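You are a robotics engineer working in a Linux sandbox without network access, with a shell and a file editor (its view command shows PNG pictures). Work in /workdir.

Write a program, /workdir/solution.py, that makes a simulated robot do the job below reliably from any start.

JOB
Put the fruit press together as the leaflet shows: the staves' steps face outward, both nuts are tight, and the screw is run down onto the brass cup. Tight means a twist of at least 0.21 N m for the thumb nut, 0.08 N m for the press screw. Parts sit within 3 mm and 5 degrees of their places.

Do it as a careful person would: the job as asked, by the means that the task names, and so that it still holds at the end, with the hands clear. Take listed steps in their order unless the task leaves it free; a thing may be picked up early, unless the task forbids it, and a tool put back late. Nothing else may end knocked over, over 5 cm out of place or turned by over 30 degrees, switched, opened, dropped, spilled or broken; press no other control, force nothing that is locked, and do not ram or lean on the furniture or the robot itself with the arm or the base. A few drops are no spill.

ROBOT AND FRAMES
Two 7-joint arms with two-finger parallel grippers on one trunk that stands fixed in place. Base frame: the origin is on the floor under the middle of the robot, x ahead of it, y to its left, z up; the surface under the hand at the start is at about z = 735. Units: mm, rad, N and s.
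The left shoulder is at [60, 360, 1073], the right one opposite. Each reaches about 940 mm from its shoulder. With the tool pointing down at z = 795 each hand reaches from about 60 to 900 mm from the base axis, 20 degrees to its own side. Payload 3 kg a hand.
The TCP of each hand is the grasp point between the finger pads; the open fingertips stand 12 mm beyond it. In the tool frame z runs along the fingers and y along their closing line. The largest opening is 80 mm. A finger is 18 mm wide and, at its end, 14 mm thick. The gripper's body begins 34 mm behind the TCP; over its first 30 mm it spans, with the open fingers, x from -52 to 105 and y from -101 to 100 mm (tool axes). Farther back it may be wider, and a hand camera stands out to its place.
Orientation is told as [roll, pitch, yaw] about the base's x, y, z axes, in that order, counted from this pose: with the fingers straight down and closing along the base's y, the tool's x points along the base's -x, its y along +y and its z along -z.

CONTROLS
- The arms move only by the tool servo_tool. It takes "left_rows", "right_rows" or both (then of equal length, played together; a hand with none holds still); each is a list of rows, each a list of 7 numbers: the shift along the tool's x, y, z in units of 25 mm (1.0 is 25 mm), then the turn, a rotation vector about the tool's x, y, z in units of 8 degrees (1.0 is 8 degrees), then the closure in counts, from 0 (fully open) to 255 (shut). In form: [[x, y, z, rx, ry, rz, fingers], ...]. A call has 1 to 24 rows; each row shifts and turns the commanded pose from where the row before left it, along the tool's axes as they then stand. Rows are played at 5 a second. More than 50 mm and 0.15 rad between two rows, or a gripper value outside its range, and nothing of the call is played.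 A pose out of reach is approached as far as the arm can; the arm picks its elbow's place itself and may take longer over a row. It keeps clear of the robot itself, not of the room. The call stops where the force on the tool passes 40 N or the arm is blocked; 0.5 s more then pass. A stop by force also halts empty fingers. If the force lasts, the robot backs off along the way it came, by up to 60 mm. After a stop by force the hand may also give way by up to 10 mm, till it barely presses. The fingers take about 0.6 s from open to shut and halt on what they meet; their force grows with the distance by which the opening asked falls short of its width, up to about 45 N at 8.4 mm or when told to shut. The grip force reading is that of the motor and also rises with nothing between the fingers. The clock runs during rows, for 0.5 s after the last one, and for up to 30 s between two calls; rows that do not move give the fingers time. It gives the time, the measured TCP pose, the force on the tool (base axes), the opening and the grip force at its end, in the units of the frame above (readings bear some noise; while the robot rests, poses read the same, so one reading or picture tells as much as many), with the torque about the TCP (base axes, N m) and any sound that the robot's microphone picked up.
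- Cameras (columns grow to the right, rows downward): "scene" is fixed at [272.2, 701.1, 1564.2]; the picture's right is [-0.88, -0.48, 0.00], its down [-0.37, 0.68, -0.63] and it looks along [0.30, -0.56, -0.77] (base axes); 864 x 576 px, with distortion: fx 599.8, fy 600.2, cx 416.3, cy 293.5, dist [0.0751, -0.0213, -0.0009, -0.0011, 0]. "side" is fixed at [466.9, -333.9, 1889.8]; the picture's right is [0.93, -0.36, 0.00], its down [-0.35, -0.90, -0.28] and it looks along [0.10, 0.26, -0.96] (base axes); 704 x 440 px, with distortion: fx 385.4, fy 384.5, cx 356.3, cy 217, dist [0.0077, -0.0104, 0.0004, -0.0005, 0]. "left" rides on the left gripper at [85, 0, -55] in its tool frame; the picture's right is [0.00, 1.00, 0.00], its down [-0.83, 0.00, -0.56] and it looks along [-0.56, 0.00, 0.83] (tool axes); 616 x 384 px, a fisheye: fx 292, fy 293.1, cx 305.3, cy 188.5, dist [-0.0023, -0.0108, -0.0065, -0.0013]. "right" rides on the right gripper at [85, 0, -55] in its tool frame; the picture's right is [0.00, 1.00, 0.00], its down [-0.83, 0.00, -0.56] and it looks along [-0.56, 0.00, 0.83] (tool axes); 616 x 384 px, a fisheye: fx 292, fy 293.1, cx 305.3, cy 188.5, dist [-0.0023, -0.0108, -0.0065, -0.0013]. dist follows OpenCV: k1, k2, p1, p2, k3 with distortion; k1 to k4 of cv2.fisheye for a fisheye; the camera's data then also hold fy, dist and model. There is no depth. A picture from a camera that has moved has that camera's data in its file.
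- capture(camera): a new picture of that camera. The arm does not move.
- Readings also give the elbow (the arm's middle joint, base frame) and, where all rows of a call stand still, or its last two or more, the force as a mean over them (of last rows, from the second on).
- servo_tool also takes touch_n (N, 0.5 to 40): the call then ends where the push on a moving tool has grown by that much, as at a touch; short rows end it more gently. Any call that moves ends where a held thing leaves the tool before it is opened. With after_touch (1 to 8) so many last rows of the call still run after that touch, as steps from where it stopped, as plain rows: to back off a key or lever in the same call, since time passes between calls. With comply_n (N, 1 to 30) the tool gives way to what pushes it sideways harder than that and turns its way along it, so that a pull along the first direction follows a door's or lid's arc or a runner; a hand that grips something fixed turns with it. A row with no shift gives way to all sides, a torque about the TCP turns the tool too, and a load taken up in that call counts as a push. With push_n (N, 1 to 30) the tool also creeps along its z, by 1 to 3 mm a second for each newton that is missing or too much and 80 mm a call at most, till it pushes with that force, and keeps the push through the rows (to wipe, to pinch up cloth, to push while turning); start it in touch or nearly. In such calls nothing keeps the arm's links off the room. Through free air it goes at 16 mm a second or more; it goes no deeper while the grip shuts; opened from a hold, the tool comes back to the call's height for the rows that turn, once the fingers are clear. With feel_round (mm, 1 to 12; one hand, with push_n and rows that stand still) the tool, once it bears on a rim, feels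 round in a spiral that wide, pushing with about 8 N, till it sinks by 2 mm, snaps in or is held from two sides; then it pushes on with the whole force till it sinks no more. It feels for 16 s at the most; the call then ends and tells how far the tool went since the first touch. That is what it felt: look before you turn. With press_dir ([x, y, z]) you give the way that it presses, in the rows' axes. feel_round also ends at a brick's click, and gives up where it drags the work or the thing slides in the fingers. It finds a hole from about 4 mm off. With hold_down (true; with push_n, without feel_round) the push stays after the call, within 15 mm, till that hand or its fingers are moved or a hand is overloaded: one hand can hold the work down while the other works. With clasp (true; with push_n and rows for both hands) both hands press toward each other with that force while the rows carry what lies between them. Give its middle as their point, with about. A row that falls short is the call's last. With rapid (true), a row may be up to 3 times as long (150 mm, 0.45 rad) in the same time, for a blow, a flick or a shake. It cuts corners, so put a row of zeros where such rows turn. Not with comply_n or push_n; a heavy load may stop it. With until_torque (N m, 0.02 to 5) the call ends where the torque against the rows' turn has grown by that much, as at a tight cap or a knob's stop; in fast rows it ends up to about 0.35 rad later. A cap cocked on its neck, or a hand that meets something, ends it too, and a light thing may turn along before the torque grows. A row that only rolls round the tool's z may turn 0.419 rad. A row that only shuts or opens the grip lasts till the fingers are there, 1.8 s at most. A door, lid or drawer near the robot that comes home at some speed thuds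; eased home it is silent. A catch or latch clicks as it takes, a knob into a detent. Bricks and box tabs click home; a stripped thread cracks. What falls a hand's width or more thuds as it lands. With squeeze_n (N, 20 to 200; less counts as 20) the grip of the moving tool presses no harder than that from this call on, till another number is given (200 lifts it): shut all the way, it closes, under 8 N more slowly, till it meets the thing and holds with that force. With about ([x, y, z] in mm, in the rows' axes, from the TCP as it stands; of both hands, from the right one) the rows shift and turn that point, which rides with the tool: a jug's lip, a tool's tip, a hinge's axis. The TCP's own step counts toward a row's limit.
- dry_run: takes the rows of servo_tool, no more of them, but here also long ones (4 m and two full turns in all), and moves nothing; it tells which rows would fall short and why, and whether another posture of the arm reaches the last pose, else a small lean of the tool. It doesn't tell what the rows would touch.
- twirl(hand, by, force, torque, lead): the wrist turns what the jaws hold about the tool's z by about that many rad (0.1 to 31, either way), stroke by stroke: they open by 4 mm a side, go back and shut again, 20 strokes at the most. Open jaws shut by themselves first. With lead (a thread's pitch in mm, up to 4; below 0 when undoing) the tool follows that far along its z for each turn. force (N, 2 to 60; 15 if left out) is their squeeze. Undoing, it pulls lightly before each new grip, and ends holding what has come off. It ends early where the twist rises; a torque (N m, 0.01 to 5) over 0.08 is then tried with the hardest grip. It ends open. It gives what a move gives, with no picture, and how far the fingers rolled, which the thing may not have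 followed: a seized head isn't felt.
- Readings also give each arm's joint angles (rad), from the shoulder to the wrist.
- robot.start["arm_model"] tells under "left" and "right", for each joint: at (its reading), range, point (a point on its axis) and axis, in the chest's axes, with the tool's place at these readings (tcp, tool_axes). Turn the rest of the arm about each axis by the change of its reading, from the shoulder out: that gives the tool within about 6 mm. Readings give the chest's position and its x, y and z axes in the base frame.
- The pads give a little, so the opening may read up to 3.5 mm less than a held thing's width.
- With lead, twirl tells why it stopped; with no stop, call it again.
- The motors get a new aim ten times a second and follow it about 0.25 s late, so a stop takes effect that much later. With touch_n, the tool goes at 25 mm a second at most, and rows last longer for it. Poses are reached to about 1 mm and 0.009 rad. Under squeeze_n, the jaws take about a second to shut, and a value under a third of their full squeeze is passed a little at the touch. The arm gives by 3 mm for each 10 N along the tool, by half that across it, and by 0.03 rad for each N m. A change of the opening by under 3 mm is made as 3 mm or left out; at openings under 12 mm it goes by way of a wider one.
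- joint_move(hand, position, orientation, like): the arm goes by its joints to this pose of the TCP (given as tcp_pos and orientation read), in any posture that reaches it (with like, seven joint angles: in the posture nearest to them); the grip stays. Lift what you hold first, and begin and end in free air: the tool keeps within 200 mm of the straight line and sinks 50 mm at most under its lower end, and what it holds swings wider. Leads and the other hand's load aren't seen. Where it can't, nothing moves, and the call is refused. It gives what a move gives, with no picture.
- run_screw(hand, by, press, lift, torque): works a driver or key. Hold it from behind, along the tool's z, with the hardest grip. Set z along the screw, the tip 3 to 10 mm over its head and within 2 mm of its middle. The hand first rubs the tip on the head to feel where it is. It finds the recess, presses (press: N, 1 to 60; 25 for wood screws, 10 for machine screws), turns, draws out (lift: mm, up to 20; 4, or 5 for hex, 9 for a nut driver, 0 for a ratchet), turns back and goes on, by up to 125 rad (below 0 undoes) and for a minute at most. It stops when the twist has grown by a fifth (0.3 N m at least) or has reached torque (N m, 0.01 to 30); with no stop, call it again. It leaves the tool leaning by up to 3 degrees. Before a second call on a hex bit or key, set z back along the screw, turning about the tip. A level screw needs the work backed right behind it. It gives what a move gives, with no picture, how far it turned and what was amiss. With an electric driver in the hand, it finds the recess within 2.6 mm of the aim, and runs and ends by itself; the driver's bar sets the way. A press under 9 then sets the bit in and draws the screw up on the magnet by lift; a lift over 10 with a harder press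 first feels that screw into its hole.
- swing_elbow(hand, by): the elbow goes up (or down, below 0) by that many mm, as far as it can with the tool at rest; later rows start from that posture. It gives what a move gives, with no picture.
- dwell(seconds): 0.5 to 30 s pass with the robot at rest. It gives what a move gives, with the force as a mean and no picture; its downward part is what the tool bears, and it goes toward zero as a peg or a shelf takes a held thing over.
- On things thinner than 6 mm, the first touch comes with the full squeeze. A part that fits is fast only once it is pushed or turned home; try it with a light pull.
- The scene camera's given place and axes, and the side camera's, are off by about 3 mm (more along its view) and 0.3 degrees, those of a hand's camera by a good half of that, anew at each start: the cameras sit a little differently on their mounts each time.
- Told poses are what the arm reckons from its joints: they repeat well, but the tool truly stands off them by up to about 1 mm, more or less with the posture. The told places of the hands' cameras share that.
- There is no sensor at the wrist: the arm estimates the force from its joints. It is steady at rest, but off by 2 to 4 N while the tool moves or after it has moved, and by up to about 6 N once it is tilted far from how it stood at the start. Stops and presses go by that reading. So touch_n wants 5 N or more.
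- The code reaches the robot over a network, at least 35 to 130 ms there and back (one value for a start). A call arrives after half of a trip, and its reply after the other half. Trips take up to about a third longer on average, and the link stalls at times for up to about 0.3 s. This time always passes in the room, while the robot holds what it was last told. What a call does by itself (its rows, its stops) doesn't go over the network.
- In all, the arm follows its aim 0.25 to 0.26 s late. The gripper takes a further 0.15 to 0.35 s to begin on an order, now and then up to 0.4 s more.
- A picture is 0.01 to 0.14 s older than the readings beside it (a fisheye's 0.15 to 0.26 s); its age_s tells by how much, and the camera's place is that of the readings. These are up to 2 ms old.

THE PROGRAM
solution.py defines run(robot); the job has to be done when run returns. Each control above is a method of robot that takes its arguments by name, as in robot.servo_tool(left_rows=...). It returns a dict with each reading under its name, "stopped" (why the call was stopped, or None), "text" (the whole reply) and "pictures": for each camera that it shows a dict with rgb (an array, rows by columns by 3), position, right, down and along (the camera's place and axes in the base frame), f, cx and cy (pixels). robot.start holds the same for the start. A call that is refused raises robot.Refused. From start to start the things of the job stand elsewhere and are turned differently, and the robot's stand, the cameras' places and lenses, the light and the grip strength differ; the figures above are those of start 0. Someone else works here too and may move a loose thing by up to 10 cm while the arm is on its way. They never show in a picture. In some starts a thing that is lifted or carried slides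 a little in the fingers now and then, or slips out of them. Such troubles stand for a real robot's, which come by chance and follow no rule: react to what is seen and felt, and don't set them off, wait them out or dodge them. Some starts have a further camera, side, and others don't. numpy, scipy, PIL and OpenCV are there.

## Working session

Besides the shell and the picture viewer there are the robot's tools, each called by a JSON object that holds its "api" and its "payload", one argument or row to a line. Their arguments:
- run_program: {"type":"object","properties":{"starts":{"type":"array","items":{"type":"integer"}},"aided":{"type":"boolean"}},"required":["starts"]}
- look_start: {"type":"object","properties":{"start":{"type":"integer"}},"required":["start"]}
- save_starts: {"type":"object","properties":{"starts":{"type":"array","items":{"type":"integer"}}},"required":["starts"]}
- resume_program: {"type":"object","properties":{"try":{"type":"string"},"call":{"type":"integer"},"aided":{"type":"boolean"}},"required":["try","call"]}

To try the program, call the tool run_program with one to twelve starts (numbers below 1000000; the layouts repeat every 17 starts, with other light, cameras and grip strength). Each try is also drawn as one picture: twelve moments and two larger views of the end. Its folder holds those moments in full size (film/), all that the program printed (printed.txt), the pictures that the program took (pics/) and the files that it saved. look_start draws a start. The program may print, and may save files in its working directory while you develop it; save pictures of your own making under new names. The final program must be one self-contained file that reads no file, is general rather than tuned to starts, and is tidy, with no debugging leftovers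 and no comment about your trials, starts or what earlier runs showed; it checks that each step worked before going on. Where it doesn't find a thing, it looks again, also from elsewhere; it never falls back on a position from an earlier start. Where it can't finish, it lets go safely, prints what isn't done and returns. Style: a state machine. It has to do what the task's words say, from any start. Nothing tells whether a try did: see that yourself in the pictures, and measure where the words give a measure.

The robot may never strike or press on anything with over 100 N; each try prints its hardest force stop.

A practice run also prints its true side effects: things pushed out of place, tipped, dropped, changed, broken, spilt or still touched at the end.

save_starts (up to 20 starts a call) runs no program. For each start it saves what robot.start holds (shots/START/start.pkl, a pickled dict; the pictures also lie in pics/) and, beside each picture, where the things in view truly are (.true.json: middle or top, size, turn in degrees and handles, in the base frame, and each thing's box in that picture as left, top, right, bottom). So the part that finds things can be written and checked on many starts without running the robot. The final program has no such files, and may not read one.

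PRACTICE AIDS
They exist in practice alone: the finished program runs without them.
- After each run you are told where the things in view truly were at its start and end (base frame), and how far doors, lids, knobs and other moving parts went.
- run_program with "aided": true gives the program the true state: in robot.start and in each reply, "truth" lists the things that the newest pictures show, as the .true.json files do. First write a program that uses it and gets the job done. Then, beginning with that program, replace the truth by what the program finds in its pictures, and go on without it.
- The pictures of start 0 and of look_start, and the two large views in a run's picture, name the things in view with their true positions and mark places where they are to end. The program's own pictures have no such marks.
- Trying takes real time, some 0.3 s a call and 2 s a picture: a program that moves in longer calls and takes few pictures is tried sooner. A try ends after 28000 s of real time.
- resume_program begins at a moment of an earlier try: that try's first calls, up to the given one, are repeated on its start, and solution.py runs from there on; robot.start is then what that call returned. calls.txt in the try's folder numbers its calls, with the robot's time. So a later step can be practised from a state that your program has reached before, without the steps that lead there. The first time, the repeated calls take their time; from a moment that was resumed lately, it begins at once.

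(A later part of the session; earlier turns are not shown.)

```bash
cd /workdir; cat src/2_* src/6_*; cat dev/dbg.py
```

```text
# ---------------------------------------------------------------- the things

POST = 98.0             # from the base's axis, along its x; the spout points along its -y
RING = 56.0             # the pockets' distance from the axis
FLOOR = 63.0            # heights above the table: the basket's floor
SHOULDER = 172.0        # and the posts' shoulders
POCKETS = [frame(yaw=18 + 36 * k) @ frame(x=RING, z=45) for k in range(10)]
SLOTS = [frame(42 * i, 26 * j, 8) for i in range(-2, 3) for j in (-1, 1)]
LEVEL_X = frame(pitch=90)


def base_shape():
    solids = [rod(117.7, (45, 60.9), "red", bore=113.7, sharp=False),
              rod(116, (25, 45), "red", sharp=False),
              rod(70, (45, FLOOR), "red", sharp=False),
              box(36, (-138, -116), (38, 55), "red", sharp=False)]
    for x in (-POST, POST):
        solids += [rod(7.2, (45, SHOULDER), at=frame(x)), rod(3.9, (SHOULDER, 204), at=frame(x))]
    mouth = outline([(7.3 * a, 13.3 * b, FLOOR - 45)
                     for a, b in ((-1, -1), (1, -1), (1, 1), (-1, 1), (-1, -1))], -1, 4)
    marks = [move_edges(pocket, mouth) for pocket in POCKETS]
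    return Shape(solids, np.vstack([*marks, circle(117.7, 60.9), circle(113.7, 60.9)]))


def leaflet_shape():
    board = frame(pitch=30)
    drawings = [rod(radius, (-0.5, 0), "print", board @ frame(0, y, z) @ LEVEL_X, sharp=False)
                for y, z, radius in ((-125, 52, 31), (26, 50, 27), (151, 215, 20))]
    return Shape([box((0, 5), 420, (8, 307), at=board),
                  box((0, 165), 420, (0, 5), sharp=False),
                  box((50, 130), 280, (0, 85), sharp=False), *drawings])


def stave_shape():
    """The step faces +x; the tongue is chamfered on that side."""
    profile = [(-7, 82), (-7, 100), (-2, 100), (1, 94), (1, 82)]
    marks = [outline([(x, y, z) for x, z in profile]) for y in (-12.9, 12.9)]
    marks += [line((x, -13, z), (x, 13, z)) for x, z in profile[1:]]
    return Shape([box(13.8, 25.8, (0, 82), "wood"),
                  box((-7, 1), 25.8, (82, 94), "wood", sharp=False),
                  box((-7, -2), 25.8, (94, 100), "wood", sharp=False)], np.vstack(marks))


def hoop_shape(radius, colour):
    lugs = [box((radius, radius + 16), 9.8, (0, 16), colour, frame(yaw=a)) for a in (0, 180)]
    return Shape([rod(radius, (0, 16), colour, bore=radius - 3), *lugs], period=180, alone=True)


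def beam_shape():
    holes = [move_edges(frame(x), circle(4.7, 18, -1)) for x in (-POST, POST)]
    return Shape([box(227.4, 29.7, (0, 18), "red"), rod(13.45, (18, 26.1), "brass", bore=7.9)],
                 np.vstack(holes), period=180, alone=True)


def nut_shape():
    """A head with twelve ribs on a narrow collar."""
    angle = np.radians(np.arange(0, 360, 5))
    rim = (14.8 + 0.55 * np.cos(12 * angle))[:, None] * np.c_[np.cos(angle), np.sin(angle)]
    along = np.roll(rim, -1, axis=0) - np.roll(rim, 1, axis=0)
    along /= norm(along, axis=1)[:, None]
    rims = [np.c_[rim, np.full(len(rim), z), along, np.zeros((len(rim), 2))] for z in (5, 16.9)]
    return Shape([rod(14.5, (5, 16.9), "dark", sharp=False), rod(8, (0, 5), sharp=False)],
                 np.vstack([*rims, circle(4.6, 16.9, -1)]), period=30, alone=True)


def screw_shape():
    bar = frame(z=109) @ LEVEL_X
    return Shape([rod(5.6, (0, 99.3)), rod(11.7, (99.3, 117.8), "steel"), rod(4.2, (-27, 27), at=bar),
                  rod(7.5, (27, 44), "dark", bar), rod(7.5, (-44, -27), "dark", bar)], period=180)


SHAPES = {
    "base": base_shape(),
    "leaflet": leaflet_shape(),
    "rack": Shape([box(208, 103, (0, 25), "brown")], period=180),
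    "block": Shape([box(85, 85, (0, 50), "wood")], period=90),
    "stave": stave_shape(),
    "wide hoop": hoop_shape(68.8, "dark"),
    "narrow hoop": hoop_shape(62.8, "steel"),
    "plate": Shape([rod(46.3, (0, 11), "wood"), rod(13.6, (11, 72), "wood")], period=0,
                   alone=True),
    "cup": Shape([rod(17.8, (0, 17), "brass")], period=0, alone=True),
    "beam": beam_shape(),
    "nut": nut_shape(),
    "screw": screw_shape(),
}
FULL_RACK = Shape(SHAPES["rack"].solids + [box(13.8, 25.8, (17, 82), "wood", slot) for slot in SLOTS]
                  + [box(13.8, 25.8, (82, 100), "wood", slot, sharp=False) for slot in SLOTS],
                  period=180)


def finger_shape(opening):
    """The fingers in the tool frame, with the edges of their dark pads."""
    solids, marks = [], []
    for side in (1, -1):
        inner, front, back = (side * (opening / 2 + d) for d in (0, 9.35, 8.0))
        solids += [box(18, sorted((inner, inner + side * 14)), (-6, 9.5), sharp=False),
                   box(20, sorted((back, inner + side * 25)), (-36, -4), sharp=False)]
        marks += [outline([(8.84, inner + side, 9.3), (8.84, front, 9.3), (8.84, front, -6)],
                          side, 1.3),
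                  outline([(8.84, back, -6), (-7.9, back, -6), (-7.9, inner + side, -6)],
                          side, 1.3)]
    return Shape(solids, np.vstack(marks))


# ---------------------------------------------------------------- the leaflet's steps

@dataclass(eq=False)
class Grip:
    """A way to hold a part: the tool's pose in the part's frame."""
    pose: np.ndarray
    cost: float = 0.0
    roll: float = 0.0       # how far the hand leans along its closing line while it closes

    @property
    def approach(self):
        return self.pose @ frame(z=6, roll=self.roll) @ frame(z=-6)

    @property
    def upright(self):
        return self.pose[2, 2] < -0.999 and norm(self.pose[:2, 3]) < 0.1


def pinches(x, y, floor, yaw=0, tilts=(0, 10, -10, 20, -20, 30, -30), cost=0.0, weight=1.0, roll=0):
    """Grips whose pads cover the point x, y and whose tips come down to the floor's height."""
    grips = []
    for tilt in tilts:
        height = floor + 6 * math.cos(math.radians(tilt)) + 9 * math.sin(math.radians(abs(tilt)))
        grips.append(Grip(hand_frame(x, y, height, yaw, tilt) @ frame(z=-6),
                          cost + weight * (tilt / 20) ** 2, roll))
    return grips


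def stave_grips():
    return [grip for yaw in (90, -90) for y in (0, -3.5, 3.5)
            for grip in pinches(-3, y, 83.5, yaw, (0, 10, -10, 20, -20, 30), abs(y) / 7)]


def hoop_grips(radius):
    """By a lug, the hand leaning outward."""
    grips = []
    for tilt in (0, 10, 20, 30, 38):
        x = radius + 1.5 + 9 * math.cos(math.radians(tilt)) + 6 * math.sin(math.radians(tilt))
        grips += pinches(x, 0, 2, 0, [tilt], 0, 0.5) + pinches(x, 0, 2, 180, [-tilt], 1, 0.5)
    return grips


def low_grips(highest):
    """For a low round part; those that are high or off its middle serve in tight places."""
    return pinches(0, 0, 2, weight=3) + [
        grip for x in (0, -5) for grip in pinches(x, 0, highest, 0, (0, 6, 12, 15, 22), 5 - x)]


def beam_grips():
    """By its sides, or else by its bush."""
    return ([grip for x in (0, -25, 25, -50, 50) for roll in (0, 9, -9) for grip in
             pinches(x, 0, 7.5 if roll else 5, cost=(x / 25) ** 2 + abs(roll) / 2, roll=roll)]
            + [grip for yaw in range(15, 180, 15) for grip in pinches(0, 0, 17.5, yaw, cost=10)])


@dataclass
class Step:
    """One kind of part and where it goes."""
    name: str
    host: str           # the thing that takes it
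    seats: list         # its poses in the host's frame
    depth: float        # how far above its seat it begins to go in
    width: float        # of the place where it is held
    grips: list
    thread: float = 0.0     # how much of that depth it is screwed down

    def __post_init__(self):
        room = Room([Thing(self.name, SHAPES[self.name], np.eye(4))])
        self.grips = [grip for grip in self.grips
                      if room.gaps(apply(grip.approach, PALM), 8).min() > 5
                      and room.gaps((grip.pose @ CAMERA)[None, :3, 3], 40).min() > 36]


STEPS = [
    Step("stave", "base", POCKETS, 18, 8, stave_grips()),
    Step("wide hoop", "base", [frame(z=FLOOR, yaw=90)], 82, 9.8, hoop_grips(68.8)),
    Step("narrow hoop", "base", [frame(z=127, yaw=90)], 18, 9.8, hoop_grips(62.8)),
    Step("plate", "base", [frame(z=FLOOR)], 82, 27.2, pinches(0, 0, 53)),
    Step("cup", "plate", [frame(z=59.5)], 12.5, 35.6, low_grips(8)),
    Step("beam", "base", [frame(z=SHOULDER)], 32, 29.8, beam_grips()),
    Step("nut", "base", [frame(x, z=190) for x in (-POST, POST)], 14.5, 30.5, low_grips(8), 7.5),
    Step("screw", "beam", [frame(z=-32)], 58, 23.4, pinches(0, 0, 100, weight=20), 21),
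]
PLAY = 16.0     # how much wider than a part the fingers open
TABLETOP = Thing("table", Shape([]), np.eye(4))


@dataclass
class Plan:
    """Which arm takes which part where, and how it holds it."""
    step: Step
    arm: Arm
    part: Thing
    grip: Grip
    host: Thing
    seat: np.ndarray    # the part's pose to be, in the host's frame
    tries: int = 0

    @property
    def target(self):
        return self.host.pose @ self.seat

    def reversed(self):
        """The plan that puts the part back where it was taken from."""
        return Plan(replace(self.step, depth=52, thread=0), self.arm, self.part, self.grip,
                    TABLETOP, self.part.pose)


def make_plan(step, parts, host, things, arms, penalty):
    """The easiest of the moves that bring all the parts to the step's seats, or None.

    The penalty is a further cost for an arm and a grip.
    """
    turns = [frame(yaw=yaw) for yaw in np.arange(0, 360, SHAPES[step.name].period or 10)]
    fingers = finger_points(step.width + PLAY)
    options = list(itertools.product(arms, step.grips))
    picks, puts = [], []
    for part in parts:
        room = Room([thing for thing in things if thing is not part])
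        picks.append([[arm.cost(part.pose @ turn @ grip.approach, fingers, room) for turn in turns]
                      for arm, grip in options])
    room = Room([thing for thing in things if [thing] != parts])
    for seat in step.seats:
        puts.append([[arm.cost(host.pose @ seat @ turn @ grip.pose, fingers, room)
                      for turn in turns] for arm, grip in options])
    total = (np.min(picks, axis=2)[:, None] + np.min(puts, axis=2)[None]
             + [grip.cost + penalty(arm, grip) for arm, grip in options])
    best = total.min(axis=2)
    i, j = min(zip(*linear_sum_assignment(np.minimum(best, 1000))), key=lambda pair: best[pair])
    if best[i, j] == math.inf:
        return None
    k = np.argmin(total[i, j])
    arm, grip = options[k]
    parts[i].pose = parts[i].pose @ turns[np.argmin(picks[i][k])]
    return Plan(step, arm, parts[i], grip, host, step.seats[j] @ turns[np.argmin(puts[j][k])])




# ---- debug tail
import pickle, io, time as _time, traceback, base64, zlib
np.set_printoptions(precision=2, suppress=True, linewidth=250)
_log = open('log.txt', 'w', buffering=1); _looks = []; _events = []; _checks = []
def L(*a): print(*a, file=_log)
_n = [0]; _RESUME = None
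def _f(v, d=1): return '[' + ' '.join('%.*f' % (d, x) for x in v) + ']'
_call = Arm.call
def call(self, control, **a):
    r = _call(self, control, **a); rd = self.readings; _n[0] += 1
    rows = a.get(self.side + '_rows'); o = ' '.join('%s=%s' % (k, v) for k, v in a.items() if not k.endswith('_rows') and k not in ('hand', 'press_dir'))
    extra = [l.replace('the force on the tool changed by as much as was asked', 'TOUCH').split('; the commanded')[0][:200] for l in rd['text'].split('\n') if not l.startswith(('left_', 'right_', 'time', 'chest', 'stops so', 'left joints allow', 'right joints allow'))]
    s = stance(self.pose, self.easy_yaw(self.pose) + self.wound)
    L('  #%d t%.0f %s %s %s' % (_n[0], rd['time'], self.side[0], len(rows) if rows else control, o), _f(s), 'F' + _f(self.reading('wrist_force')), 'Tz', self.reading('ft_torque')[2], 'w', self.opening, 'q3 %.0f' % math.degrees(self.reading('joint angles')[2]) if abs(self.reading('joint angles')[2]) > .7 else '', '|'.join(extra))
    return r
Arm.call = call
_cc = Arm.can_carry
def can_carry(self, a, b):
    real = self.robot
    class R:
        def dry_run(_, **k):
            r = real.dry_run(**k); _n[0] += 1
            if _n[0] < 30 or any('short' in x for x in r): L('  #%d dry' % _n[0], len(list(k.values())[0]), [x[:300] for x in r['text'].split('\n') if not x.startswith(('left_', 'right_', 'time', 'chest'))])
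            return r
    self.robot = R()
    try: return _cc(self, a, b)
    finally: self.robot = real
Arm.can_carry = can_carry
_look = Arm.look
def look(self):
    v = _look(self); _n[0] += 1; v.n = _n[0]; v.side = self.side; v.w = self.opening
    _looks.append(dict(n=v.n, side=v.side, w=v.w, pose=v.pose)); return v
Arm.look = look
_locate = Assembly.locate
def locate(self, thing, views, spread, *a, **k):
    b = thing.pose; m = _locate(self, thing, views, spread, *a, **k)
    if len(views) < 5:
        L('    @%d %s%s m%.2f' % (views[-1].n, thing.name, '(held)' * thing.held, m), _f(untwist(inv(b) @ thing.pose)), '->', _f(untwist(thing.pose)) if thing.held else _f(np.r_[thing.pose[:3, 3], heading(thing.pose)]))
        ld = [a.load for a in self.arms if a.load]
        _events.append(dict(n=[v.n for v in views], side=views[0].side, w=views[0].w, pose=views[0].pose, mount=views[0].mount.pose, name=thing.name, held=thing.held, before=b, after=thing.pose, m=m,
            grip=self.plan.grip.pose if self.plan else None, load=(ld[0].name, ld[0].pose) if ld else None, things=[(t.name, t.pose) for t in self.things if t is not thing]))
    return m
Assembly.locate = locate
def _shared(robot):
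    d = {'robot': robot, **{'shape' + k: v for k, v in SHAPES.items()}, **{k: v for k, v in globals().items() if isinstance(v, type) and v.__module__ == Arm.__module__}}
    for s in STEPS:
        d['step' + s.name] = s
        d.update({'grip%s%d' % (s.name, i): g for i, g in enumerate(s.grips)})
    return d
def _dump(A):
    ids = {id(v): k for k, v in _shared(A.robot).items()}
    class P(pickle.Pickler):
        def persistent_id(self, o):
            if isinstance(o, View): return 'view'
            return ids.get(id(o))
    rd = A.arms[0].readings; keep = {k: rd.pop(k) for k in ('pictures', 'truth') if k in rd}
    f = io.BytesIO(); P(f).dump(A.__dict__); rd.update(keep); return zlib.compress(f.getvalue())
def _wrap(name):
    f = getattr(Assembly, name)
    def g(self):
        L(name.upper(), 'after #%d cpu %.0f' % (_n[0], _time.process_time()))
        _checks.append((_n[0], name.upper(), _dump(self)))
        try: r = f(self)
        except Setback as e: L('  !!!', e); raise
        if name == 'choose' and r is State.REACH:
            p = self.plan; L('=====', p.part.name, p.arm.side, 'grip', _f(stance(p.grip.pose, 0)), p.grip.roll, 'seat', _f(untwist(p.seat), 0))
        if name == 'calibrate':
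            for a in self.arms: L('  mount', _f(untwist(inv(CAMERA) @ a.mount.pose), 2))
            for t in self.things: L('  ', t.name, _f(np.r_[t.pose[:3, 3], heading(t.pose)]))
        return r
    setattr(Assembly, name, g)
for _s in State:
    if _s is not State.DONE: _wrap(_s.name.lower())
def run(robot):
    state = State.SURVEY
    if _RESUME:
        _n[0], name, blob = _RESUME; state = State[name]; sh = _shared(robot)
        class U(pickle.Unpickler):
            def persistent_load(self, k): return sh.get(k)
        robot.start.setdefault('arm_model', {s: dict(point=[[0, 0, 0]]) for s in ('left', 'right')})
        A = Assembly(robot); A.__dict__.update(U(io.BytesIO(zlib.decompress(base64.b64decode(blob)))).load())
        A.overview = []
        for a in A.arms: a.__dict__.update({k: v for k, v in Arm(robot, a.side, {}).__dict__.items() if k not in a.__dict__})
    else: A = Assembly(robot)
    try: A.run(state)
    except Exception: traceback.print_exc(); L(traceback.format_exc())
    pickle.dump(dict(events=_events, looks=_looks, checks=_checks, things=[(t.name, t.pose) for t in A.things], mounts={a.side: a.mount.pose for a in A.arms}), open('events.pkl', 'wb'))
    print('time', A.arms[0].readings['time'], 'cpu', round(_time.process_time()))
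```

```bash
cd /workdir; cat src/3_* src/4_*
```

```text
# ---------------------------------------------------------------- pictures

CAMERA = frame(85, 0, -55, pitch=-34.2) @ frame(yaw=90)     # as built, in the tool frame


@dataclass(eq=False)
class Mount:
    """Where a hand's camera sits in the tool frame."""
    pose: np.ndarray


class View:
    """A picture of a hand's camera, with the tool's pose and opening."""

    def __init__(self, picture, pose, mount, opening):
        self.pose, self.mount = pose, mount
        self.fingers = Thing("fingers", finger_shape(opening), np.eye(4), held=True)
        self.focal = np.array([picture["f"], picture.get("fy", picture["f"])])
        self.centre = np.array([picture["cx"], picture["cy"]]) - 0.5
        self.lens = np.r_[np.asarray(picture["dist"], float)[3::-1], 1]
        self.image = cv2.GaussianBlur(picture["rgb"].astype(np.float32), (0, 0), 0.6)

    def to_camera(self, thing=None):
        """The pose that takes a thing's points, or the base frame's, to the camera's axes."""
        if thing is None:
            return inv(self.pose @ self.mount.pose)
        return (inv(self.mount.pose) if thing.held else self.to_camera()) @ thing.pose

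    def project(self, points):
        radius = np.hypot(points[..., 0], points[..., 1]) + 1e-9
        angle = np.arctan2(radius, points[..., 2])
        scale = angle * np.polyval(self.lens, np.minimum(angle, 1.2) ** 2) / radius
        return points[..., :2] * scale[..., None] * self.focal + self.centre

    def shows(self, pixels):
        """Whether the pixels lie in the lens's circle and above the gripper's body."""
        across, down = np.moveaxis((pixels - self.centre) / self.focal, -1, 0)
        return ((np.hypot(across, down) < 1.0) & (pixels[..., 1] > 3)
                & (down < 0.63 - 0.2 * across ** 2))

    def sample(self, pixels, image=None):
        return cv2.remap(self.image if image is None else image, pixels.astype(np.float32),
                         None, cv2.INTER_LINEAR, borderMode=cv2.BORDER_REPLICATE)


class Sighting:
    """The edges of a thing that one view should show, and the contrast across each."""
    STEP = 0.25

    def __init__(self, view, thing, others, slack):
        self.view, self.thing = view, thing
        to_camera = view.to_camera(thing)
        eye = inv(to_camera)[:3, 3]
        edges = np.vstack([thing.shape.marks] + [
            solid.edges(eye) for solid in thing.shape.solids if solid.sharp])
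        edges = move_edges(to_camera, edges)
        edges = edges[view.shows(view.project(edges[:, :3]))]
        for other in [] if thing is view.fingers else {thing, view.fingers, *others}:
            pose = view.to_camera(other)
            for solid in other.shape.solids:
                grow = -0.15 if other is thing else 1.0
                edges = edges[~solid.moved(pose).hides(edges[:, :3], np.zeros(3), grow)]
        pixels = view.project(edges[:, :3])
        along = view.project(edges[:, :3] + edges[:, 3:6]) - pixels
        per_mm = norm(along, axis=1)
        scale = view.focal[0] / norm(edges[:, :3], axis=1)
        keep = per_mm > 0.3 * scale
        self.points = apply(inv(to_camera), edges[keep, :3])
        self.pixels, along = pixels[keep], along[keep] / per_mm[keep, None]
        self.normals = along[:, ::-1] * [1, -1]
        if not keep.any():
            return
        self.middle = int((slack * scale.max() + 4) / self.STEP)
        offsets = np.arange(-self.middle - 3, self.middle + 4) * self.STEP
        across = self.pixels[:, None] + self.normals[:, None] * offsets[:, None]
        profile = sum(view.sample(across + k * along[:, None]) for k in (-1, 0, 1)) / 3
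        slope = profile[:, 6:] - profile[:, :-6]
        sign = edges[keep, 6:]
        self.contrast = np.where(sign, np.maximum(sign * slope[..., 0], 0),
                                 norm(slope, axis=2) / math.sqrt(3))

    def offsets(self):
        """How far each edge has moved across itself since the sighting was made, in pixels."""
        pixels = self.view.project(apply(self.view.to_camera(self.thing), self.points))
        return ((pixels - self.pixels) * self.normals).sum(axis=1)

    def slopes(self, body, axes):
        """Change of the offsets with each of the body's six moves that is named."""
        pose, before = body.pose, self.offsets()
        columns = []
        for step in np.eye(6)[axes] * 0.05:
            body.pose = pose @ twist(step)
            columns.append((self.offsets() - before) / 0.05)
        body.pose = pose
        return np.array(columns).T

    def peaks(self):
        c = self.contrast
        is_peak = (c[:, 1:-1] >= c[:, 2:]) & (c[:, 1:-1] > c[:, :-2])
        return np.pad(is_peak * np.clip((c[:, 1:-1] - 3) / 12, 0, 1), ((0, 0), (1, 1)))

    def rating(self, blur):
        """For each edge and offset, how near a clear edge of the picture is."""
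        span = np.arange(-int(2 * blur / self.STEP), int(2 * blur / self.STEP) + 1)
        peaks = np.pad(self.peaks(), ((0, 0), (len(span) // 2,) * 2))
        width = self.contrast.shape[1]
        return np.max([peaks[:, i:i + width] * math.exp(-(k * self.STEP / blur) ** 2)
                       for i, k in enumerate(span)], axis=0)

    def matches(self, reach):
        """Offset and strength of the picture's best edge near each of the model's."""
        grid = (np.arange(self.contrast.shape[1]) - self.middle) * self.STEP
        near = np.exp(-((grid - self.offsets()[:, None]) / reach) ** 2)
        peaks = self.peaks()
        best = np.argmax(peaks * near * self.contrast ** 0.3, axis=1)
        best = np.clip(best, 1, len(grid) - 2)
        rows = np.arange(len(best))
        a, b, c = (self.contrast[rows, best + k] for k in (-1, 0, 1))
        fine = np.clip(0.5 * (a - c) / np.minimum(a - 2 * b + c, -1e-6), -1, 1)
        return grid[best] + fine * self.STEP, peaks[rows, best] * (near[rows, best] > 0.1)


def sight(pairs, others, slack):
    sightings = [Sighting(view, thing, others, slack) for view, thing in pairs]
    return [s for s in sightings if len(s.points) >= 6]


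def search(sightings, body, spread):
    """Move the body, within the spread of its six moves, to where the edges match best."""
    spread = np.asarray(spread, float)
    axes = spread > 0
    slopes = [s.slopes(body, axes) for s in sightings]
    random = np.random.default_rng(0)
    best = np.zeros((1, axes.sum()))
    for share, blur, count in ((1, 2.5, 2500), (0.25, 1.6, 1200), (0.08, 1.0, 600)):
        tries = best[random.integers(len(best), size=count)]
        tries = np.vstack([best, tries + random.uniform(-share, share, tries.shape)])
        score = -0.02 * sum(len(s.points) for s in sightings) * (tries ** 2).mean(axis=1)
        for s, slope in zip(sightings, slopes):
            rating = s.rating(blur)
            index = np.rint((tries * spread[axes]) @ slope.T / s.STEP).astype(int) + s.middle
            index = np.clip(index, 0, rating.shape[1] - 1)
            score += rating[np.arange(len(rating)), index].sum(axis=1)
        best = tries[np.argsort(-score)[:12]]
    move = np.zeros(6)
    move[axes] = best[0] * spread[axes]
    body.pose = body.pose @ twist(move)


def adjust(sightings, priors):
    """Robust least squares on the edges. Priors: {body: (pose, its six uncertainties)}.

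    Returns the share of the edges that the pictures show where they should be.
    """
    axes = {body: np.asarray(sigma) > 0 for body, (_, sigma) in priors.items()}
    ends = np.cumsum([a.sum() for a in axes.values()])
    columns = {body: slice(end - axes[body].sum(), end) for body, end in zip(axes, ends)}
    stiffness = np.concatenate([np.asarray(sigma, float)[axes[body]] ** -2
                                for body, (_, sigma) in priors.items()])
    blocks = []
    for s in sightings:
        blocks.append(np.zeros((len(s.points), ends[-1])))
        for body in {s.thing, s.view, s.view.mount} & set(priors):
            blocks[-1][:, columns[body]] = s.slopes(body, axes[body])
    jacobian = np.vstack(blocks)
    for reach in (2.5, 1.8, 1.3, 1.0, 1.0):
        found, strength = np.hstack([s.matches(reach) for s in sightings])
        error = np.concatenate([s.offsets() for s in sightings]) - found
        drift = np.concatenate([untwist(inv(pose) @ body.pose)[axes[body]]
                                for body, (pose, _) in priors.items()])
        step = np.zeros(ends[-1])
        for _ in range(4):
            weight = strength / (1 + ((error + jacobian @ step) / (0.4 * reach)) ** 2) / 0.7 ** 2
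            step = -np.linalg.solve((jacobian.T * weight) @ jacobian + np.diag(stiffness),
                                    jacobian.T @ (weight * error) + stiffness * drift)
        for body in priors:
            move = np.zeros(6)
            move[axes[body]] = step[columns[body]]
            body.pose = body.pose @ twist(move)
    return float(np.mean(strength * np.exp(-(error + jacobian @ step) ** 2)))


def measure(thing, views, spread, others=(), sigma=None):
    """Fit the thing's pose to the views; returns how well it matches, 0 to 1."""
    spread = np.asarray(spread, float)
    pairs = [(view, thing) for view in views]
    prior = thing.pose, spread if sigma is None else sigma
    size = max(norm(s.pose[:3, 3]) + norm(s.half) for s in thing.shape.solids)
    sightings = sight(pairs, others, norm(spread[:3]) + math.radians(spread[3:].max()) * size)
    if sightings:
        search(sightings, thing, spread)
        sightings = sight(pairs, others, 2)
    return adjust(sightings, {thing: prior}) if sightings else 0.0


def calibrate(mount, views, base=None):
    """Fit the camera's mount to the finger pads in its views, and to the base if given."""
    pairs = [(view, view.fingers) for view in views]
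    priors = {mount: (CAMERA, (2, 2, 2.5, 0.15, 0.15, 0.15))}
    if base is None:
        search(sight(pairs, [], 8), mount, (6, 6, 7, 0, 0, 0))
    else:
        measure(base, views, (4, 4, 4, 0, 0, 3))
        pairs += [(view, base) for view in views]
        priors[base] = base.pose, (9, 9, 9, 0, 0, 9)
        priors.update({view: (view.pose, (0.3, 0.3, 0.3, 0.06, 0.06, 0.06)) for view in views})
    return [adjust(sight(pairs, [], 2), priors) for _ in range(2)][-1]


# ---------------------------------------------------------------- finding things

# Mean and spread of log(red / green), log(green / blue) and log(green), less the table's.
COLOURS = {
    "table": ((0.0, 0.0, -0.03), (0.035, 0.06, 0.25)),
    "red": ((0.53, -0.05, -0.75), (0.2, 0.1, 0.5)),
    "print": ((0.6, 0.0, -1.4), (0.35, 0.3, 0.55)),
    "brass": ((0.08, 0.52, 0.03), (0.09, 0.28, 0.3)),
    "wood": ((0.14, 0.19, -0.22), (0.07, 0.09, 0.25)),
    "brown": ((0.19, 0.19, -0.8), (0.08, 0.16, 0.33)),
    "dark": ((0.0, 0.0, -1.15), (0.09, 0.18, 0.6)),
    "steel": ((-0.02, -0.12, -0.15), (0.045, 0.07, 0.5)),
}


class Chart:
    """Maps of the materials at given heights above the table, fused from several views."""
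    CELL = 2.5

    def __init__(self, views, xs=(230, 1120), ys=(-720, 720)):
        grid = np.meshgrid(np.arange(*xs, self.CELL), np.arange(*ys, self.CELL), indexing="ij")
        self.ground = np.stack([*grid, np.full_like(grid[0], TABLE)], axis=-1)
        self.views = views
        self.tones = [self.tones_of(view) for view in views]
        self.levels = {}

    def tones_of(self, view):
        """The picture's tones less the table's, and where it is not taken up by the hand."""
        red, green, blue = np.moveaxis(np.log(view.image + 4), -1, 0)
        tones = np.dstack([red - green, green - blue, green])
        hand = np.zeros(green.shape, np.uint8)
        for solid in view.fingers.shape.solids:
            corners = apply(solid.pose, solid.half * list(itertools.product((-1, 1), repeat=3)))
            hull = view.project(apply(view.to_camera(view.fingers), corners)).astype(np.int32)
            cv2.fillConvexPoly(hand, cv2.convexHull(hull), 1)
        free = view.shows(np.moveaxis(np.indices(green.shape)[::-1], 0, -1))
        free = (free & (cv2.dilate(hand, np.ones((11, 11), np.uint8)) == 0)).astype(np.float32)
        x, y = np.mgrid[330:1000:8, -620:620:8]
        pixels = view.project(apply(view.to_camera(), np.dstack([x, y, 0 * x + TABLE])))
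        seen = view.sample(pixels, tones)[view.sample(pixels, free) > 0.9]
        seen = seen[seen[:, 2] >= np.percentile(seen[:, 2], 40)] if len(seen) else np.zeros((1, 3))
        table = np.median(seen, axis=0)
        for _ in range(8):
            weight = np.exp(-(((seen - table) / (0.03, 0.04, 0.15)) ** 2).sum(axis=1)) + 1e-9
            table = weight @ seen / weight.sum()
        return np.dstack([tones - table, free]).astype(np.float32)

    def layer(self, colour, height):
        """How much each cell at that height looks like the material."""
        if height not in self.levels:
            level = []
            for view, tones in zip(self.views, self.tones):
                points = apply(view.to_camera(), self.ground + height * UP).astype(np.float32)
                drop = (view.pose @ view.mount.pose)[2, 3] - TABLE - height
                seen = view.sample(view.project(points), tones)
                steep = max(drop, 0) / norm(points, axis=-1)
                level.append((seen[..., :3].astype(np.float16),
                              (seen[..., 3] * steep ** 8).astype(np.float32)))
            self.levels = {height: level}
        mean, spread = np.array(COLOURS[colour], np.float32)
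        alike = sum(weight * np.exp(-(((seen - mean) / spread) ** 2).sum(axis=-1) / 2)
                    for seen, weight in self.levels[height])
        return alike / (sum(weight for _, weight in self.levels[height]) + 1e-3)

    def templates(self, shape):
        """For each material and height, the shape's top faces against their surroundings."""
        reach = max(norm(s.pose[:2, 3]) + norm(s.half) for s in shape.solids if s.colour) + 14
        axis = np.arange(-int(reach / self.CELL), int(reach / self.CELL) + 1) * self.CELL
        x, y = np.meshgrid(axis, axis, indexing="ij")
        faces = []
        for solid in shape.solids:
            if solid.colour:
                top = solid.pose[2, 3] + (solid.half[2] if solid.pose[2, 2] > 0.99 else 0)
                gap = solid.distance(np.dstack([x, y, 0 * x + top - 0.01]))
                if solid.colour == "print":
                    gap = np.hypot((x - solid.pose[0, 3]) * 2, y - solid.pose[1, 3]) - solid.half[0]
                faces.append((solid.colour, round(top), gap))
        templates = {}
        for colour, top in sorted({face[:2] for face in faces}, key=lambda face: face[::-1]):
            own = np.min([g for c, t, g in faces if (c, t) == (colour, top)], axis=0)
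            alike = np.min([g for c, t, g in faces if c == colour], axis=0)
            higher = np.min([g for c, t, g in faces if t > top] + [0 * x + 9], axis=0)
            inside = np.clip(1 - own / 1.2, 0, 1) * (higher > 0.5)
            around = (own < 12) & (alike > 4)
            templates[colour, top] = inside / inside.sum() - around / max(around.sum(), 1)
        if shape.alone:
            gap = np.min([g for _, _, g in faces], axis=0)
            around = (gap > 6) & (gap < 14)
            templates["table", 0] = 0.5 * around / around.sum()
        return templates

    def peaks(self, shape, taken=(), count=1, turns=None):
        """The best (score, pose) pairs for the shape standing on the table, clear of the taken."""
        templates = self.templates(shape)
        layers = [self.layer(*key) for key in templates]
        size = len(next(iter(templates.values())))
        if turns is None:
            turns = np.arange(0, shape.period, 330 / size) if shape.period > 30 else [0]
        best = np.full(self.ground.shape[:2], -1.0, np.float32)
        best_turn = np.zeros_like(best)
        for turn in turns:
            spin = cv2.getRotationMatrix2D(((size - 1) / 2,) * 2, turn, 1)
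            score = sum(cv2.filter2D(layer, -1, cv2.warpAffine(template, spin, (size, size)),
                                     borderType=cv2.BORDER_CONSTANT)
                        for layer, template in zip(layers, templates.values())) / len(layers)
            best_turn[score > best] = turn
            best = np.maximum(best, score)
        for thing in taken:
            for solid in thing.solids():
                level = self.ground + (solid.pose[2, 3] - TABLE) * UP
                best[solid.distance(level) < 10] = -1
        found = []
        for _ in range(count):
            cell = np.unravel_index(np.argmax(best), best.shape)
            found.append((float(best[cell]), frame(*self.ground[cell], best_turn[cell])))
            best[norm(self.ground - self.ground[cell], axis=-1) < 26] = -1
        return found

    def find(self, name, taken, count=1, shape=None, turns=None):
        """Up to so many things of that name whose colours and edges the views bear out."""
        shape = shape or SHAPES[name]
        rated = []
        for score, pose in self.peaks(shape, taken, count + 2, turns):
            if score > 0.15 and (len(rated) < count or score > 0.7 * rated[count - 1][1]):
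                thing = Thing(name, shape, pose)
                match = measure(thing, self.views, (6, 6, 0, 0, 0, min(shape.period, 6)), taken)
                rated.append((score * match, score, thing))
        rated.sort(key=lambda entry: -entry[0])
        return [thing for rating, _, thing in rated[:count] if rating > 0.08]
```

```bash
cd /workdir; grep -n "===== screw" runs/020_start27/log.txt; tail -60 runs/020_start27/log.txt | cut -c1-230
```

```text
475:===== screw right grip [0.0 0.0 112.0 0.0 0.0 0.0] 0 seat [0 0 -32 0 0 0]
  #355 t1026 r 9  [647.9 68.0 1024.3 181.3 0.1 -0.0] F[1.1 1.2 0.5] Tz 0.05 w 33.0  
  #356 t1028 r 7 touch_n=8 [649.3 68.1 999.9 180.3 -0.4 -0.1] F[2.8 1.7 -0.4] Tz 0.2 w 33.0  
  #357 t1030 r 1  [649.2 68.3 1000.0 180.3 -0.4 -0.1] F[3.0 2.3 -0.2] Tz 0.17 w 23.2  
  #358 t1033 r 12 push_n=4 until_torque=0.25 [648.4 68.2 998.3 0.8 0.2 0.3] F[-2.8 0.4 1.9] Tz 0.04 w 23.2  
  #359 t1034 r 1  [648.3 68.1 998.2 0.6 0.2 0.3] F[1.0 1.8 -0.6] Tz 0.05 w 33.2  
  #360 t1035 r 2  [649.0 68.3 1021.1 1.2 0.2 0.3] F[3.1 -0.4 0.6] Tz -0.05 w 33.2  
  #361 t1038 r 9  [649.2 68.6 1020.1 181.8 0.1 -0.2] F[2.9 0.2 1.3] Tz -0.05 w 33.2  
  #362 t1040 r 7 touch_n=8 [648.8 67.4 1000.2 180.2 -0.3 0.2] F[1.8 0.6 0.7] Tz 0.11 w 33.2  
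  #363 t1041 r 1  [648.8 68.0 1000.3 180.2 -0.3 0.3] F[2.6 2.8 0.7] Tz 0.08 w 23.0  
  #364 t1045 r 12 push_n=4 until_torque=0.25 [648.7 68.1 998.2 0.9 0.1 -0.1] F[2.5 3.7 2.1] Tz 0.03 w 23.0  
  #365 t1046 r 1  [648.7 67.5 996.8 0.9 0.1 -0.1] F[2.7 0.0 -0.7] Tz 0.02 w 33.0  
  #366 t1047 r 2  [648.9 67.5 1021.2 0.9 0.1 -0.1] F[1.5 0.5 1.9] Tz -0.03 w 33.0  
  #367 t1049 r 9  [649.0 66.7 1020.3 181.6 -0.3 0.1] F[1.6 2.3 0.3] Tz -0.08 w 33.0  
  #368 t1051 r 7 touch_n=8 [648.5 68.7 997.3 180.4 0.2 0.1] F[3.1 -0.7 0.3] Tz 0.09 w 33.0  
  #369 t1052 r 1  [648.5 68.3 997.3 180.4 0.2 0.1] F[2.9 -2.4 -0.7] Tz 0.07 w 23.0  
  #370 t1056 r 12 push_n=4 until_torque=0.25 [648.9 68.4 995.4 1.0 0.1 -0.1] F[5.8 0.8 3.6] Tz 0.05 w 23.0  
  #371 t1058 r 1  [648.8 68.4 995.4 0.9 0.1 -0.1] F[2.6 0.4 0.4] Tz 0.07 w 33.0  
  #372 t1059 r 2  [647.8 67.9 1016.9 1.4 0.1 -0.1] F[1.8 0.9 -0.6] Tz 0.05 w 33.0  
  #373 t1061 r 9  [647.9 69.2 1017.2 181.6 -0.0 0.1] F[0.2 0.9 0.7] Tz -0.03 w 33.0  
  #374 t1063 r 7 touch_n=8 [649.2 67.3 994.8 180.7 0.0 -0.2] F[2.7 1.0 0.4] Tz 0.03 w 33.0  
  #375 t1064 r 1  [649.1 68.2 995.0 180.8 0.0 -0.1] F[2.5 3.8 0.0] Tz -0.02 w 23.0  
  #376 t1069 r 12 push_n=4 until_torque=0.25 [648.3 68.1 993.0 0.8 0.2 -0.0] F[-1.9 1.2 2.2] Tz 0.13 w 23.0  
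  #377 t1070 r 1  [648.3 68.1 993.0 0.9 0.2 0.0] F[1.4 -0.2 -1.4] Tz 0.14 w 33.0  
  #378 t1071 r 2  [649.2 67.2 1014.6 0.9 0.1 0.1] F[1.8 0.7 -1.0] Tz 0.06 w 33.0  
  #379 t1074 r 9  [649.8 67.6 1015.4 181.3 0.0 0.0] F[2.1 0.7 -0.9] Tz -0.02 w 33.0  
  #380 t1076 r 7 touch_n=8 [648.0 67.9 992.8 180.8 0.0 0.0] F[1.8 -0.7 -0.4] Tz 0.1 w 33.0  
  #381 t1077 r 1  [647.9 68.2 992.8 180.4 0.0 0.0] F[2.1 0.0 -0.2] Tz 0.06 w 23.0  
  #382 t1080 r 12 push_n=4 until_torque=0.25 [649.6 68.0 990.9 1.4 0.1 -0.3] F[6.6 2.6 3.0] Tz 0.01 w 23.0  
  #383 t1082 r 1  [649.6 68.0 990.9 1.4 0.1 -0.2] F[2.3 0.8 -0.7] Tz 0.03 w 33.0  
  #384 t1083 r 2  [648.4 67.8 1012.2 1.4 0.1 0.3] F[1.7 1.2 2.0] Tz -0.14 w 33.0  
  #385 t1085 r 9  [648.6 67.9 1011.8 182.0 -0.1 -0.3] F[3.0 1.2 0.8] Tz 0.04 w 33.0  
  #386 t1087 r 7 touch_n=8 [648.2 67.7 991.5 180.9 0.1 -0.0] F[2.7 1.5 0.9] Tz 0.05 w 33.0  
  #387 t1088 r 1  [648.2 68.4 991.6 180.9 0.1 0.1] F[3.0 3.4 0.9] Tz 0.04 w 23.0  
  #388 t1094 r 24 push_n=4 until_torque=0.25 [648.9 68.5 990.6 85.0 0.1 -0.0] F[4.9 4.5 3.8] Tz 0.08 w 23.0  
  #389 t1099 r 23 push_n=4 until_torque=0.25 [649.4 68.0 989.7 -4.0 0.1 -0.3] F[3.7 5.1 4.9] Tz 0.08 w 23.0  
  #390 t1101 r 1  [649.4 67.9 989.7 -4.0 0.1 -0.2] F[2.0 0.8 1.0] Tz 0.1 w 33.0  
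  #391 t1102 r 2  [648.3 66.9 1011.1 -4.0 0.1 -0.3] F[2.1 -1.4 0.6] Tz 0.08 w 33.0  
  #392 t1104 r 9  [649.2 67.8 1011.5 176.4 0.2 -0.0] F[1.4 -0.5 -0.1] Tz -0.15 w 33.0  
  #393 t1106 r 7 touch_n=8 [648.3 68.1 988.3 175.5 0.1 -0.1] F[2.0 -1.2 0.6] Tz 0.08 w 33.0  
  #394 t1108 r 1  [648.3 68.3 988.4 175.5 0.1 -0.0] F[3.1 0.0 0.4] Tz 0.06 w 23.0  
  #395 t1115 r 24 push_n=4 until_torque=0.25 [648.8 68.1 987.2 81.8 -0.2 -0.2] F[1.1 0.0 0.9] Tz -0.16 w 23.0  stopped in row 24 (right hand): the torque grew by the amount asked
  #396 t1116 r 2  [648.8 68.1 987.2 79.9 -0.2 -0.2] F[-0.7 0.1 0.5] Tz 0.17 w 23.0  
  #397 t1117 r 2  [648.8 68.1 987.2 77.5 -0.1 -0.2] F[1.6 -1.1 -0.1] Tz 0.3 w 23.0  
  #398 t1118 r 2  [648.9 68.4 987.2 74.9 -0.1 -0.2] F[2.5 -0.5 -0.3] Tz 0.2 w 23.2  
  #399 t1119 r 2  [648.7 67.9 987.2 72.1 -0.1 -0.2] F[1.4 -1.1 -0.6] Tz 0.15 w 23.2  
  #400 t1120 r 2  [648.9 68.3 987.2 69.9 -0.0 -0.2] F[1.4 -1.8 0.6] Tz 0.13 w 23.0  
  #401 t1121 r 2  [648.9 68.4 987.2 67.2 -0.0 -0.2] F[2.2 -0.4 0.8] Tz 0.15 w 23.0  
  #402 t1122 r 2  [648.8 68.2 987.2 64.8 0.0 -0.2] F[0.2 -0.9 1.2] Tz 0.16 w 23.0  
  #403 t1123 r 2  [649.0 68.5 987.3 62.6 0.0 -0.2] F[3.3 0.9 1.8] Tz 0.24 w 23.0  
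  #404 t1124 r 2  [648.9 68.4 987.3 60.2 0.0 -0.2] F[2.3 0.2 0.9] Tz 0.35 w 23.0  
  #405 t1125 r 2  [648.9 68.3 987.3 57.3 -0.0 -0.2] F[1.2 -0.1 -0.8] Tz 0.22 w 23.2  
  #406 t1126 r 2  [648.8 68.1 987.3 55.5 -0.0 -0.2] F[2.2 -0.9 -0.8] Tz 0.52 w 23.2  
  #407 t1127 r 2  [648.8 68.2 987.3 54.0 -0.1 -0.2] F[2.1 -1.6 -0.8] Tz 1.24 w 23.5  
RELEASE after #407 cpu 77
  #408 t1128 r 1  [648.8 68.2 987.3 52.0 -0.1 -0.2] F[1.3 -1.0 -0.2] Tz -0.05 w 39.5  
  #409 t1130 r 5  [648.5 68.1 1032.8 52.0 -0.1 -0.2] F[2.2 -0.4 -0.7] Tz -0.01 w 39.5  
    @410 screw m0.64 [-0.9 -0.1 1.2 0.1 0.5 37.5] -> [649.4 67.4 876.0 91.6]
CHOOSE after #410 cpu 78
INSPECT after #410 cpu 78
  #411 t1135 r 18  [398.7 -559.3 1130.7 -0.2 -0.1 0.0] F[3.9 -0.8 1.0] Tz 0.1 w 39.5  
```

```bash
cd /workdir; for r in 18 29; do grep -n -B6 -A3 '!!!' runs/020_start$r/log.txt | cut -c1-220; echo; echo ==========; done
```

```text
87-GRASP after #53 cpu 58
88-  #54 t127 l 11 touch_n=8 [635.5 26.5 840.0 -89.4 0.2 9.8] F[-0.1 0.7 0.7] Tz 0.05 w 24.2  
89-    @55 stave m0.58 [0.3 -0.2 0.0 0.0 0.0 -0.4] -> [632.3 31.2 743.0 -179.8]
90-  #56 t129 l 1  [635.4 26.6 839.9 -89.4 0.1 9.8] F[-0.2 0.7 0.6] Tz 0.06 w 7.1  
91-CARRY after #56 cpu 59
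92-  #57 t130 l 4  [635.3 26.5 864.0 -89.4 0.1 9.8] F[-0.6 0.7 -1.2] Tz 0.05 w 0.0  stopped in row 4 (left hand): the held thing left the tool
93:  !!! the stave has slipped out of the fingers
94-RECOVER after #57 cpu 59
95-  #58 t131 l 1  [635.4 26.5 864.0 -89.4 0.1 9.8] F[-0.5 0.7 -1.2] Tz 0.06 w 23.9  
96-  #59 t133 l 5  [635.7 26.4 909.3 -89.4 0.1 9.8] F[-0.3 -0.3 -0.3] Tz 0.08 w 23.9  
--
107-GRASP after #68 cpu 61
108-  #69 t149 l 12 touch_n=8 [634.4 29.0 840.8 -90.7 -0.1 20.1] F[-0.5 0.9 0.0] Tz 0.08 w 23.9  
109-    @70 stave m0.72 [0.3 -0.4 0.0 0.0 0.0 0.3] -> [631.5 32.0 743.0 179.9]
110-  #71 t150 l 1  [634.4 29.0 840.9 -90.7 -0.1 20.1] F[-0.7 0.8 0.0] Tz 0.07 w 7.1  
111-CARRY after #71 cpu 61
112-  #72 t151 l 4  [634.4 29.4 864.3 -90.6 -0.1 20.1] F[0.2 1.1 0.0] Tz -0.01 w 0.0  stopped in row 4 (left hand): the held thing left the tool
113:  !!! the stave has slipped out of the fingers
114-RECOVER after #72 cpu 61
115-  #73 t152 l 1  [634.4 29.4 864.2 -90.7 -0.1 20.1] F[0.2 1.0 0.0] Tz 0.0 w 23.9  
116-  #74 t154 l 5  [634.5 29.4 909.4 -90.7 -0.1 20.1] F[-0.8 0.2 -1.5] Tz -0.08 w 23.9  
--
137-    @90 base m0.87 [-0.1 0.7 -1.3 0.0 0.0 0.0] -> [633.8 -189.5 734.0 -91.5]
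138-INSERT after #90 cpu 63
139-  #91 t186 r 22 touch_n=10 [591.0 -157.5 898.8 52.9 0.9 -0.7] F[0.5 -0.8 -1.3] Tz -0.12 w 7.1  
140-  #92 t187 r 11 touch_n=6 [591.4 -158.0 895.1 52.9 0.9 -0.6] F[1.6 -2.6 -0.7] Tz -0.14 w 7.1  stopped in row 4 (right hand): TOUCH
141-  #93 t188 r 10 touch_n=6 [592.2 -157.7 895.1 52.9 0.9 -0.6] F[0.8 -2.0 -0.4] Tz -0.07 w 7.1  stopped in row 4 (right hand): TOUCH
142-  #94 t206 r 2 push_n=8 feel_round=3 [593.1 -154.5 893.4 53.2 1.2 -0.3] F[-0.3 -3.3 7.7] Tz -0.08 w 7.1  the right tool went since the first touch: [0.6, 2.8, -1.6]
143:  !!! the stave did not go in
144-RECOVER after #94 cpu 63
145-CARRY after #94 cpu 63
146-  #95 t207 r 4  [592.6 -154.7 913.8 52.3 1.2 -0.8] F[0.0 -1.7 -1.9] Tz -0.09 w 7.1  
--
258-  #168 t359 r 12 touch_n=8 [550.9 24.4 840.3 89.7 0.2 -9.8] F[0.8 -1.9 1.8] Tz -0.14 w 24.2  
259-    @169 stave m0.58 [-0.1 0.1 0.0 0.0 0.0 -0.2] -> [548.0 29.3 743.0 179.7]
260-  #170 t361 r 1  [550.9 24.4 840.3 89.7 0.2 -9.8] F[0.7 -1.7 1.9] Tz -0.14 w 7.1  
261-CARRY after #170 cpu 69
262-  #171 t362 r 4  [550.4 24.9 863.8 89.7 0.2 -9.8] F[0.5 -1.5 2.1] Tz -0.18 w 7.1  
263-  #172 t364 r 24  [555.1 13.3 929.6 94.0 -0.0 -9.8] F[0.2 -0.9 -0.4] Tz -0.11 w 0.0  stopped in row 5 (right hand): the held thing left the tool
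264:  !!! the stave has slipped out of the fingers
265-RECOVER after #172 cpu 69
266-  #173 t365 r 1  [555.1 13.3 929.6 94.0 -0.0 -9.9] F[0.2 -1.0 -0.4] Tz -0.12 w 23.9  
267-  #174 t366 r 5  [555.1 13.2 974.6 94.0 -0.0 -9.9] F[-1.2 0.6 1.2] Tz -0.22 w 23.9  

==========
132-GRASP after #82 cpu 61
133-  #83 t182 r 12 touch_n=8 [617.8 126.4 837.9 87.4 0.1 0.4] F[0.2 -0.9 0.9] Tz 0.14 w 24.1  
134-    @84 stave m0.66 [0.9 0.7 0.0 0.0 0.0 0.1] -> [614.0 125.3 743.0 177.6]
135-  #85 t183 r 1  [617.8 126.4 837.9 87.4 0.1 0.4] F[0.1 -0.9 1.0] Tz 0.15 w 7.1  
136-CARRY after #85 cpu 61
137-  #86 t184 r 4  [617.8 125.8 861.1 87.4 0.1 0.4] F[-0.3 0.4 1.5] Tz 0.13 w 0.0  stopped in row 4 (right hand): the held thing left the tool
138:  !!! the stave has slipped out of the fingers
139-RECOVER after #86 cpu 61
140-  #87 t186 r 1  [617.8 125.8 861.1 87.4 0.1 0.4] F[-0.2 0.4 1.6] Tz 0.14 w 23.9  
141-  #88 t187 r 5  [617.7 126.1 906.6 87.4 0.1 0.3] F[0.5 -0.6 0.7] Tz 0.02 w 23.9  
--
387-  #251 t488 r 4  [842.4 -266.0 780.3 94.9 -8.5 -19.8] F[-0.2 1.1 -2.3] Tz 0.02 w 29.8  
388-  #252 t493 r 22  [601.2 -160.8 985.5 -11.3 0.4 -20.4] F[-0.3 -0.7 0.2] Tz -0.02 w 29.8  
389-ALIGN after #252 cpu 76
390-    @253 beam(held) m0.28 [-1.0 0.0 -1.3 0.2 1.6 -0.1] -> [-1.0 0.0 -1.3 0.2 1.6 -0.1]
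391-    @253 beam(held) m0.74 [-0.4 -0.1 3.6 -0.4 7.1 0.3] -> [-1.2 -0.1 2.3 -0.2 8.7 0.2]
392-    @253 base m0.78 [-0.2 1.0 0.1 0.0 0.0 -0.1] -> [651.9 -170.6 734.9 168.7]
393:  !!! the beam has slid in the fingers
394-RECOVER after #253 cpu 81
395-CARRY after #253 cpu 81
396-  #254 t499 r 4  [600.9 -160.0 1009.3 -11.2 0.2 -19.9] F[0.5 -1.2 -3.0] Tz -0.02 w 29.8  

==========
```

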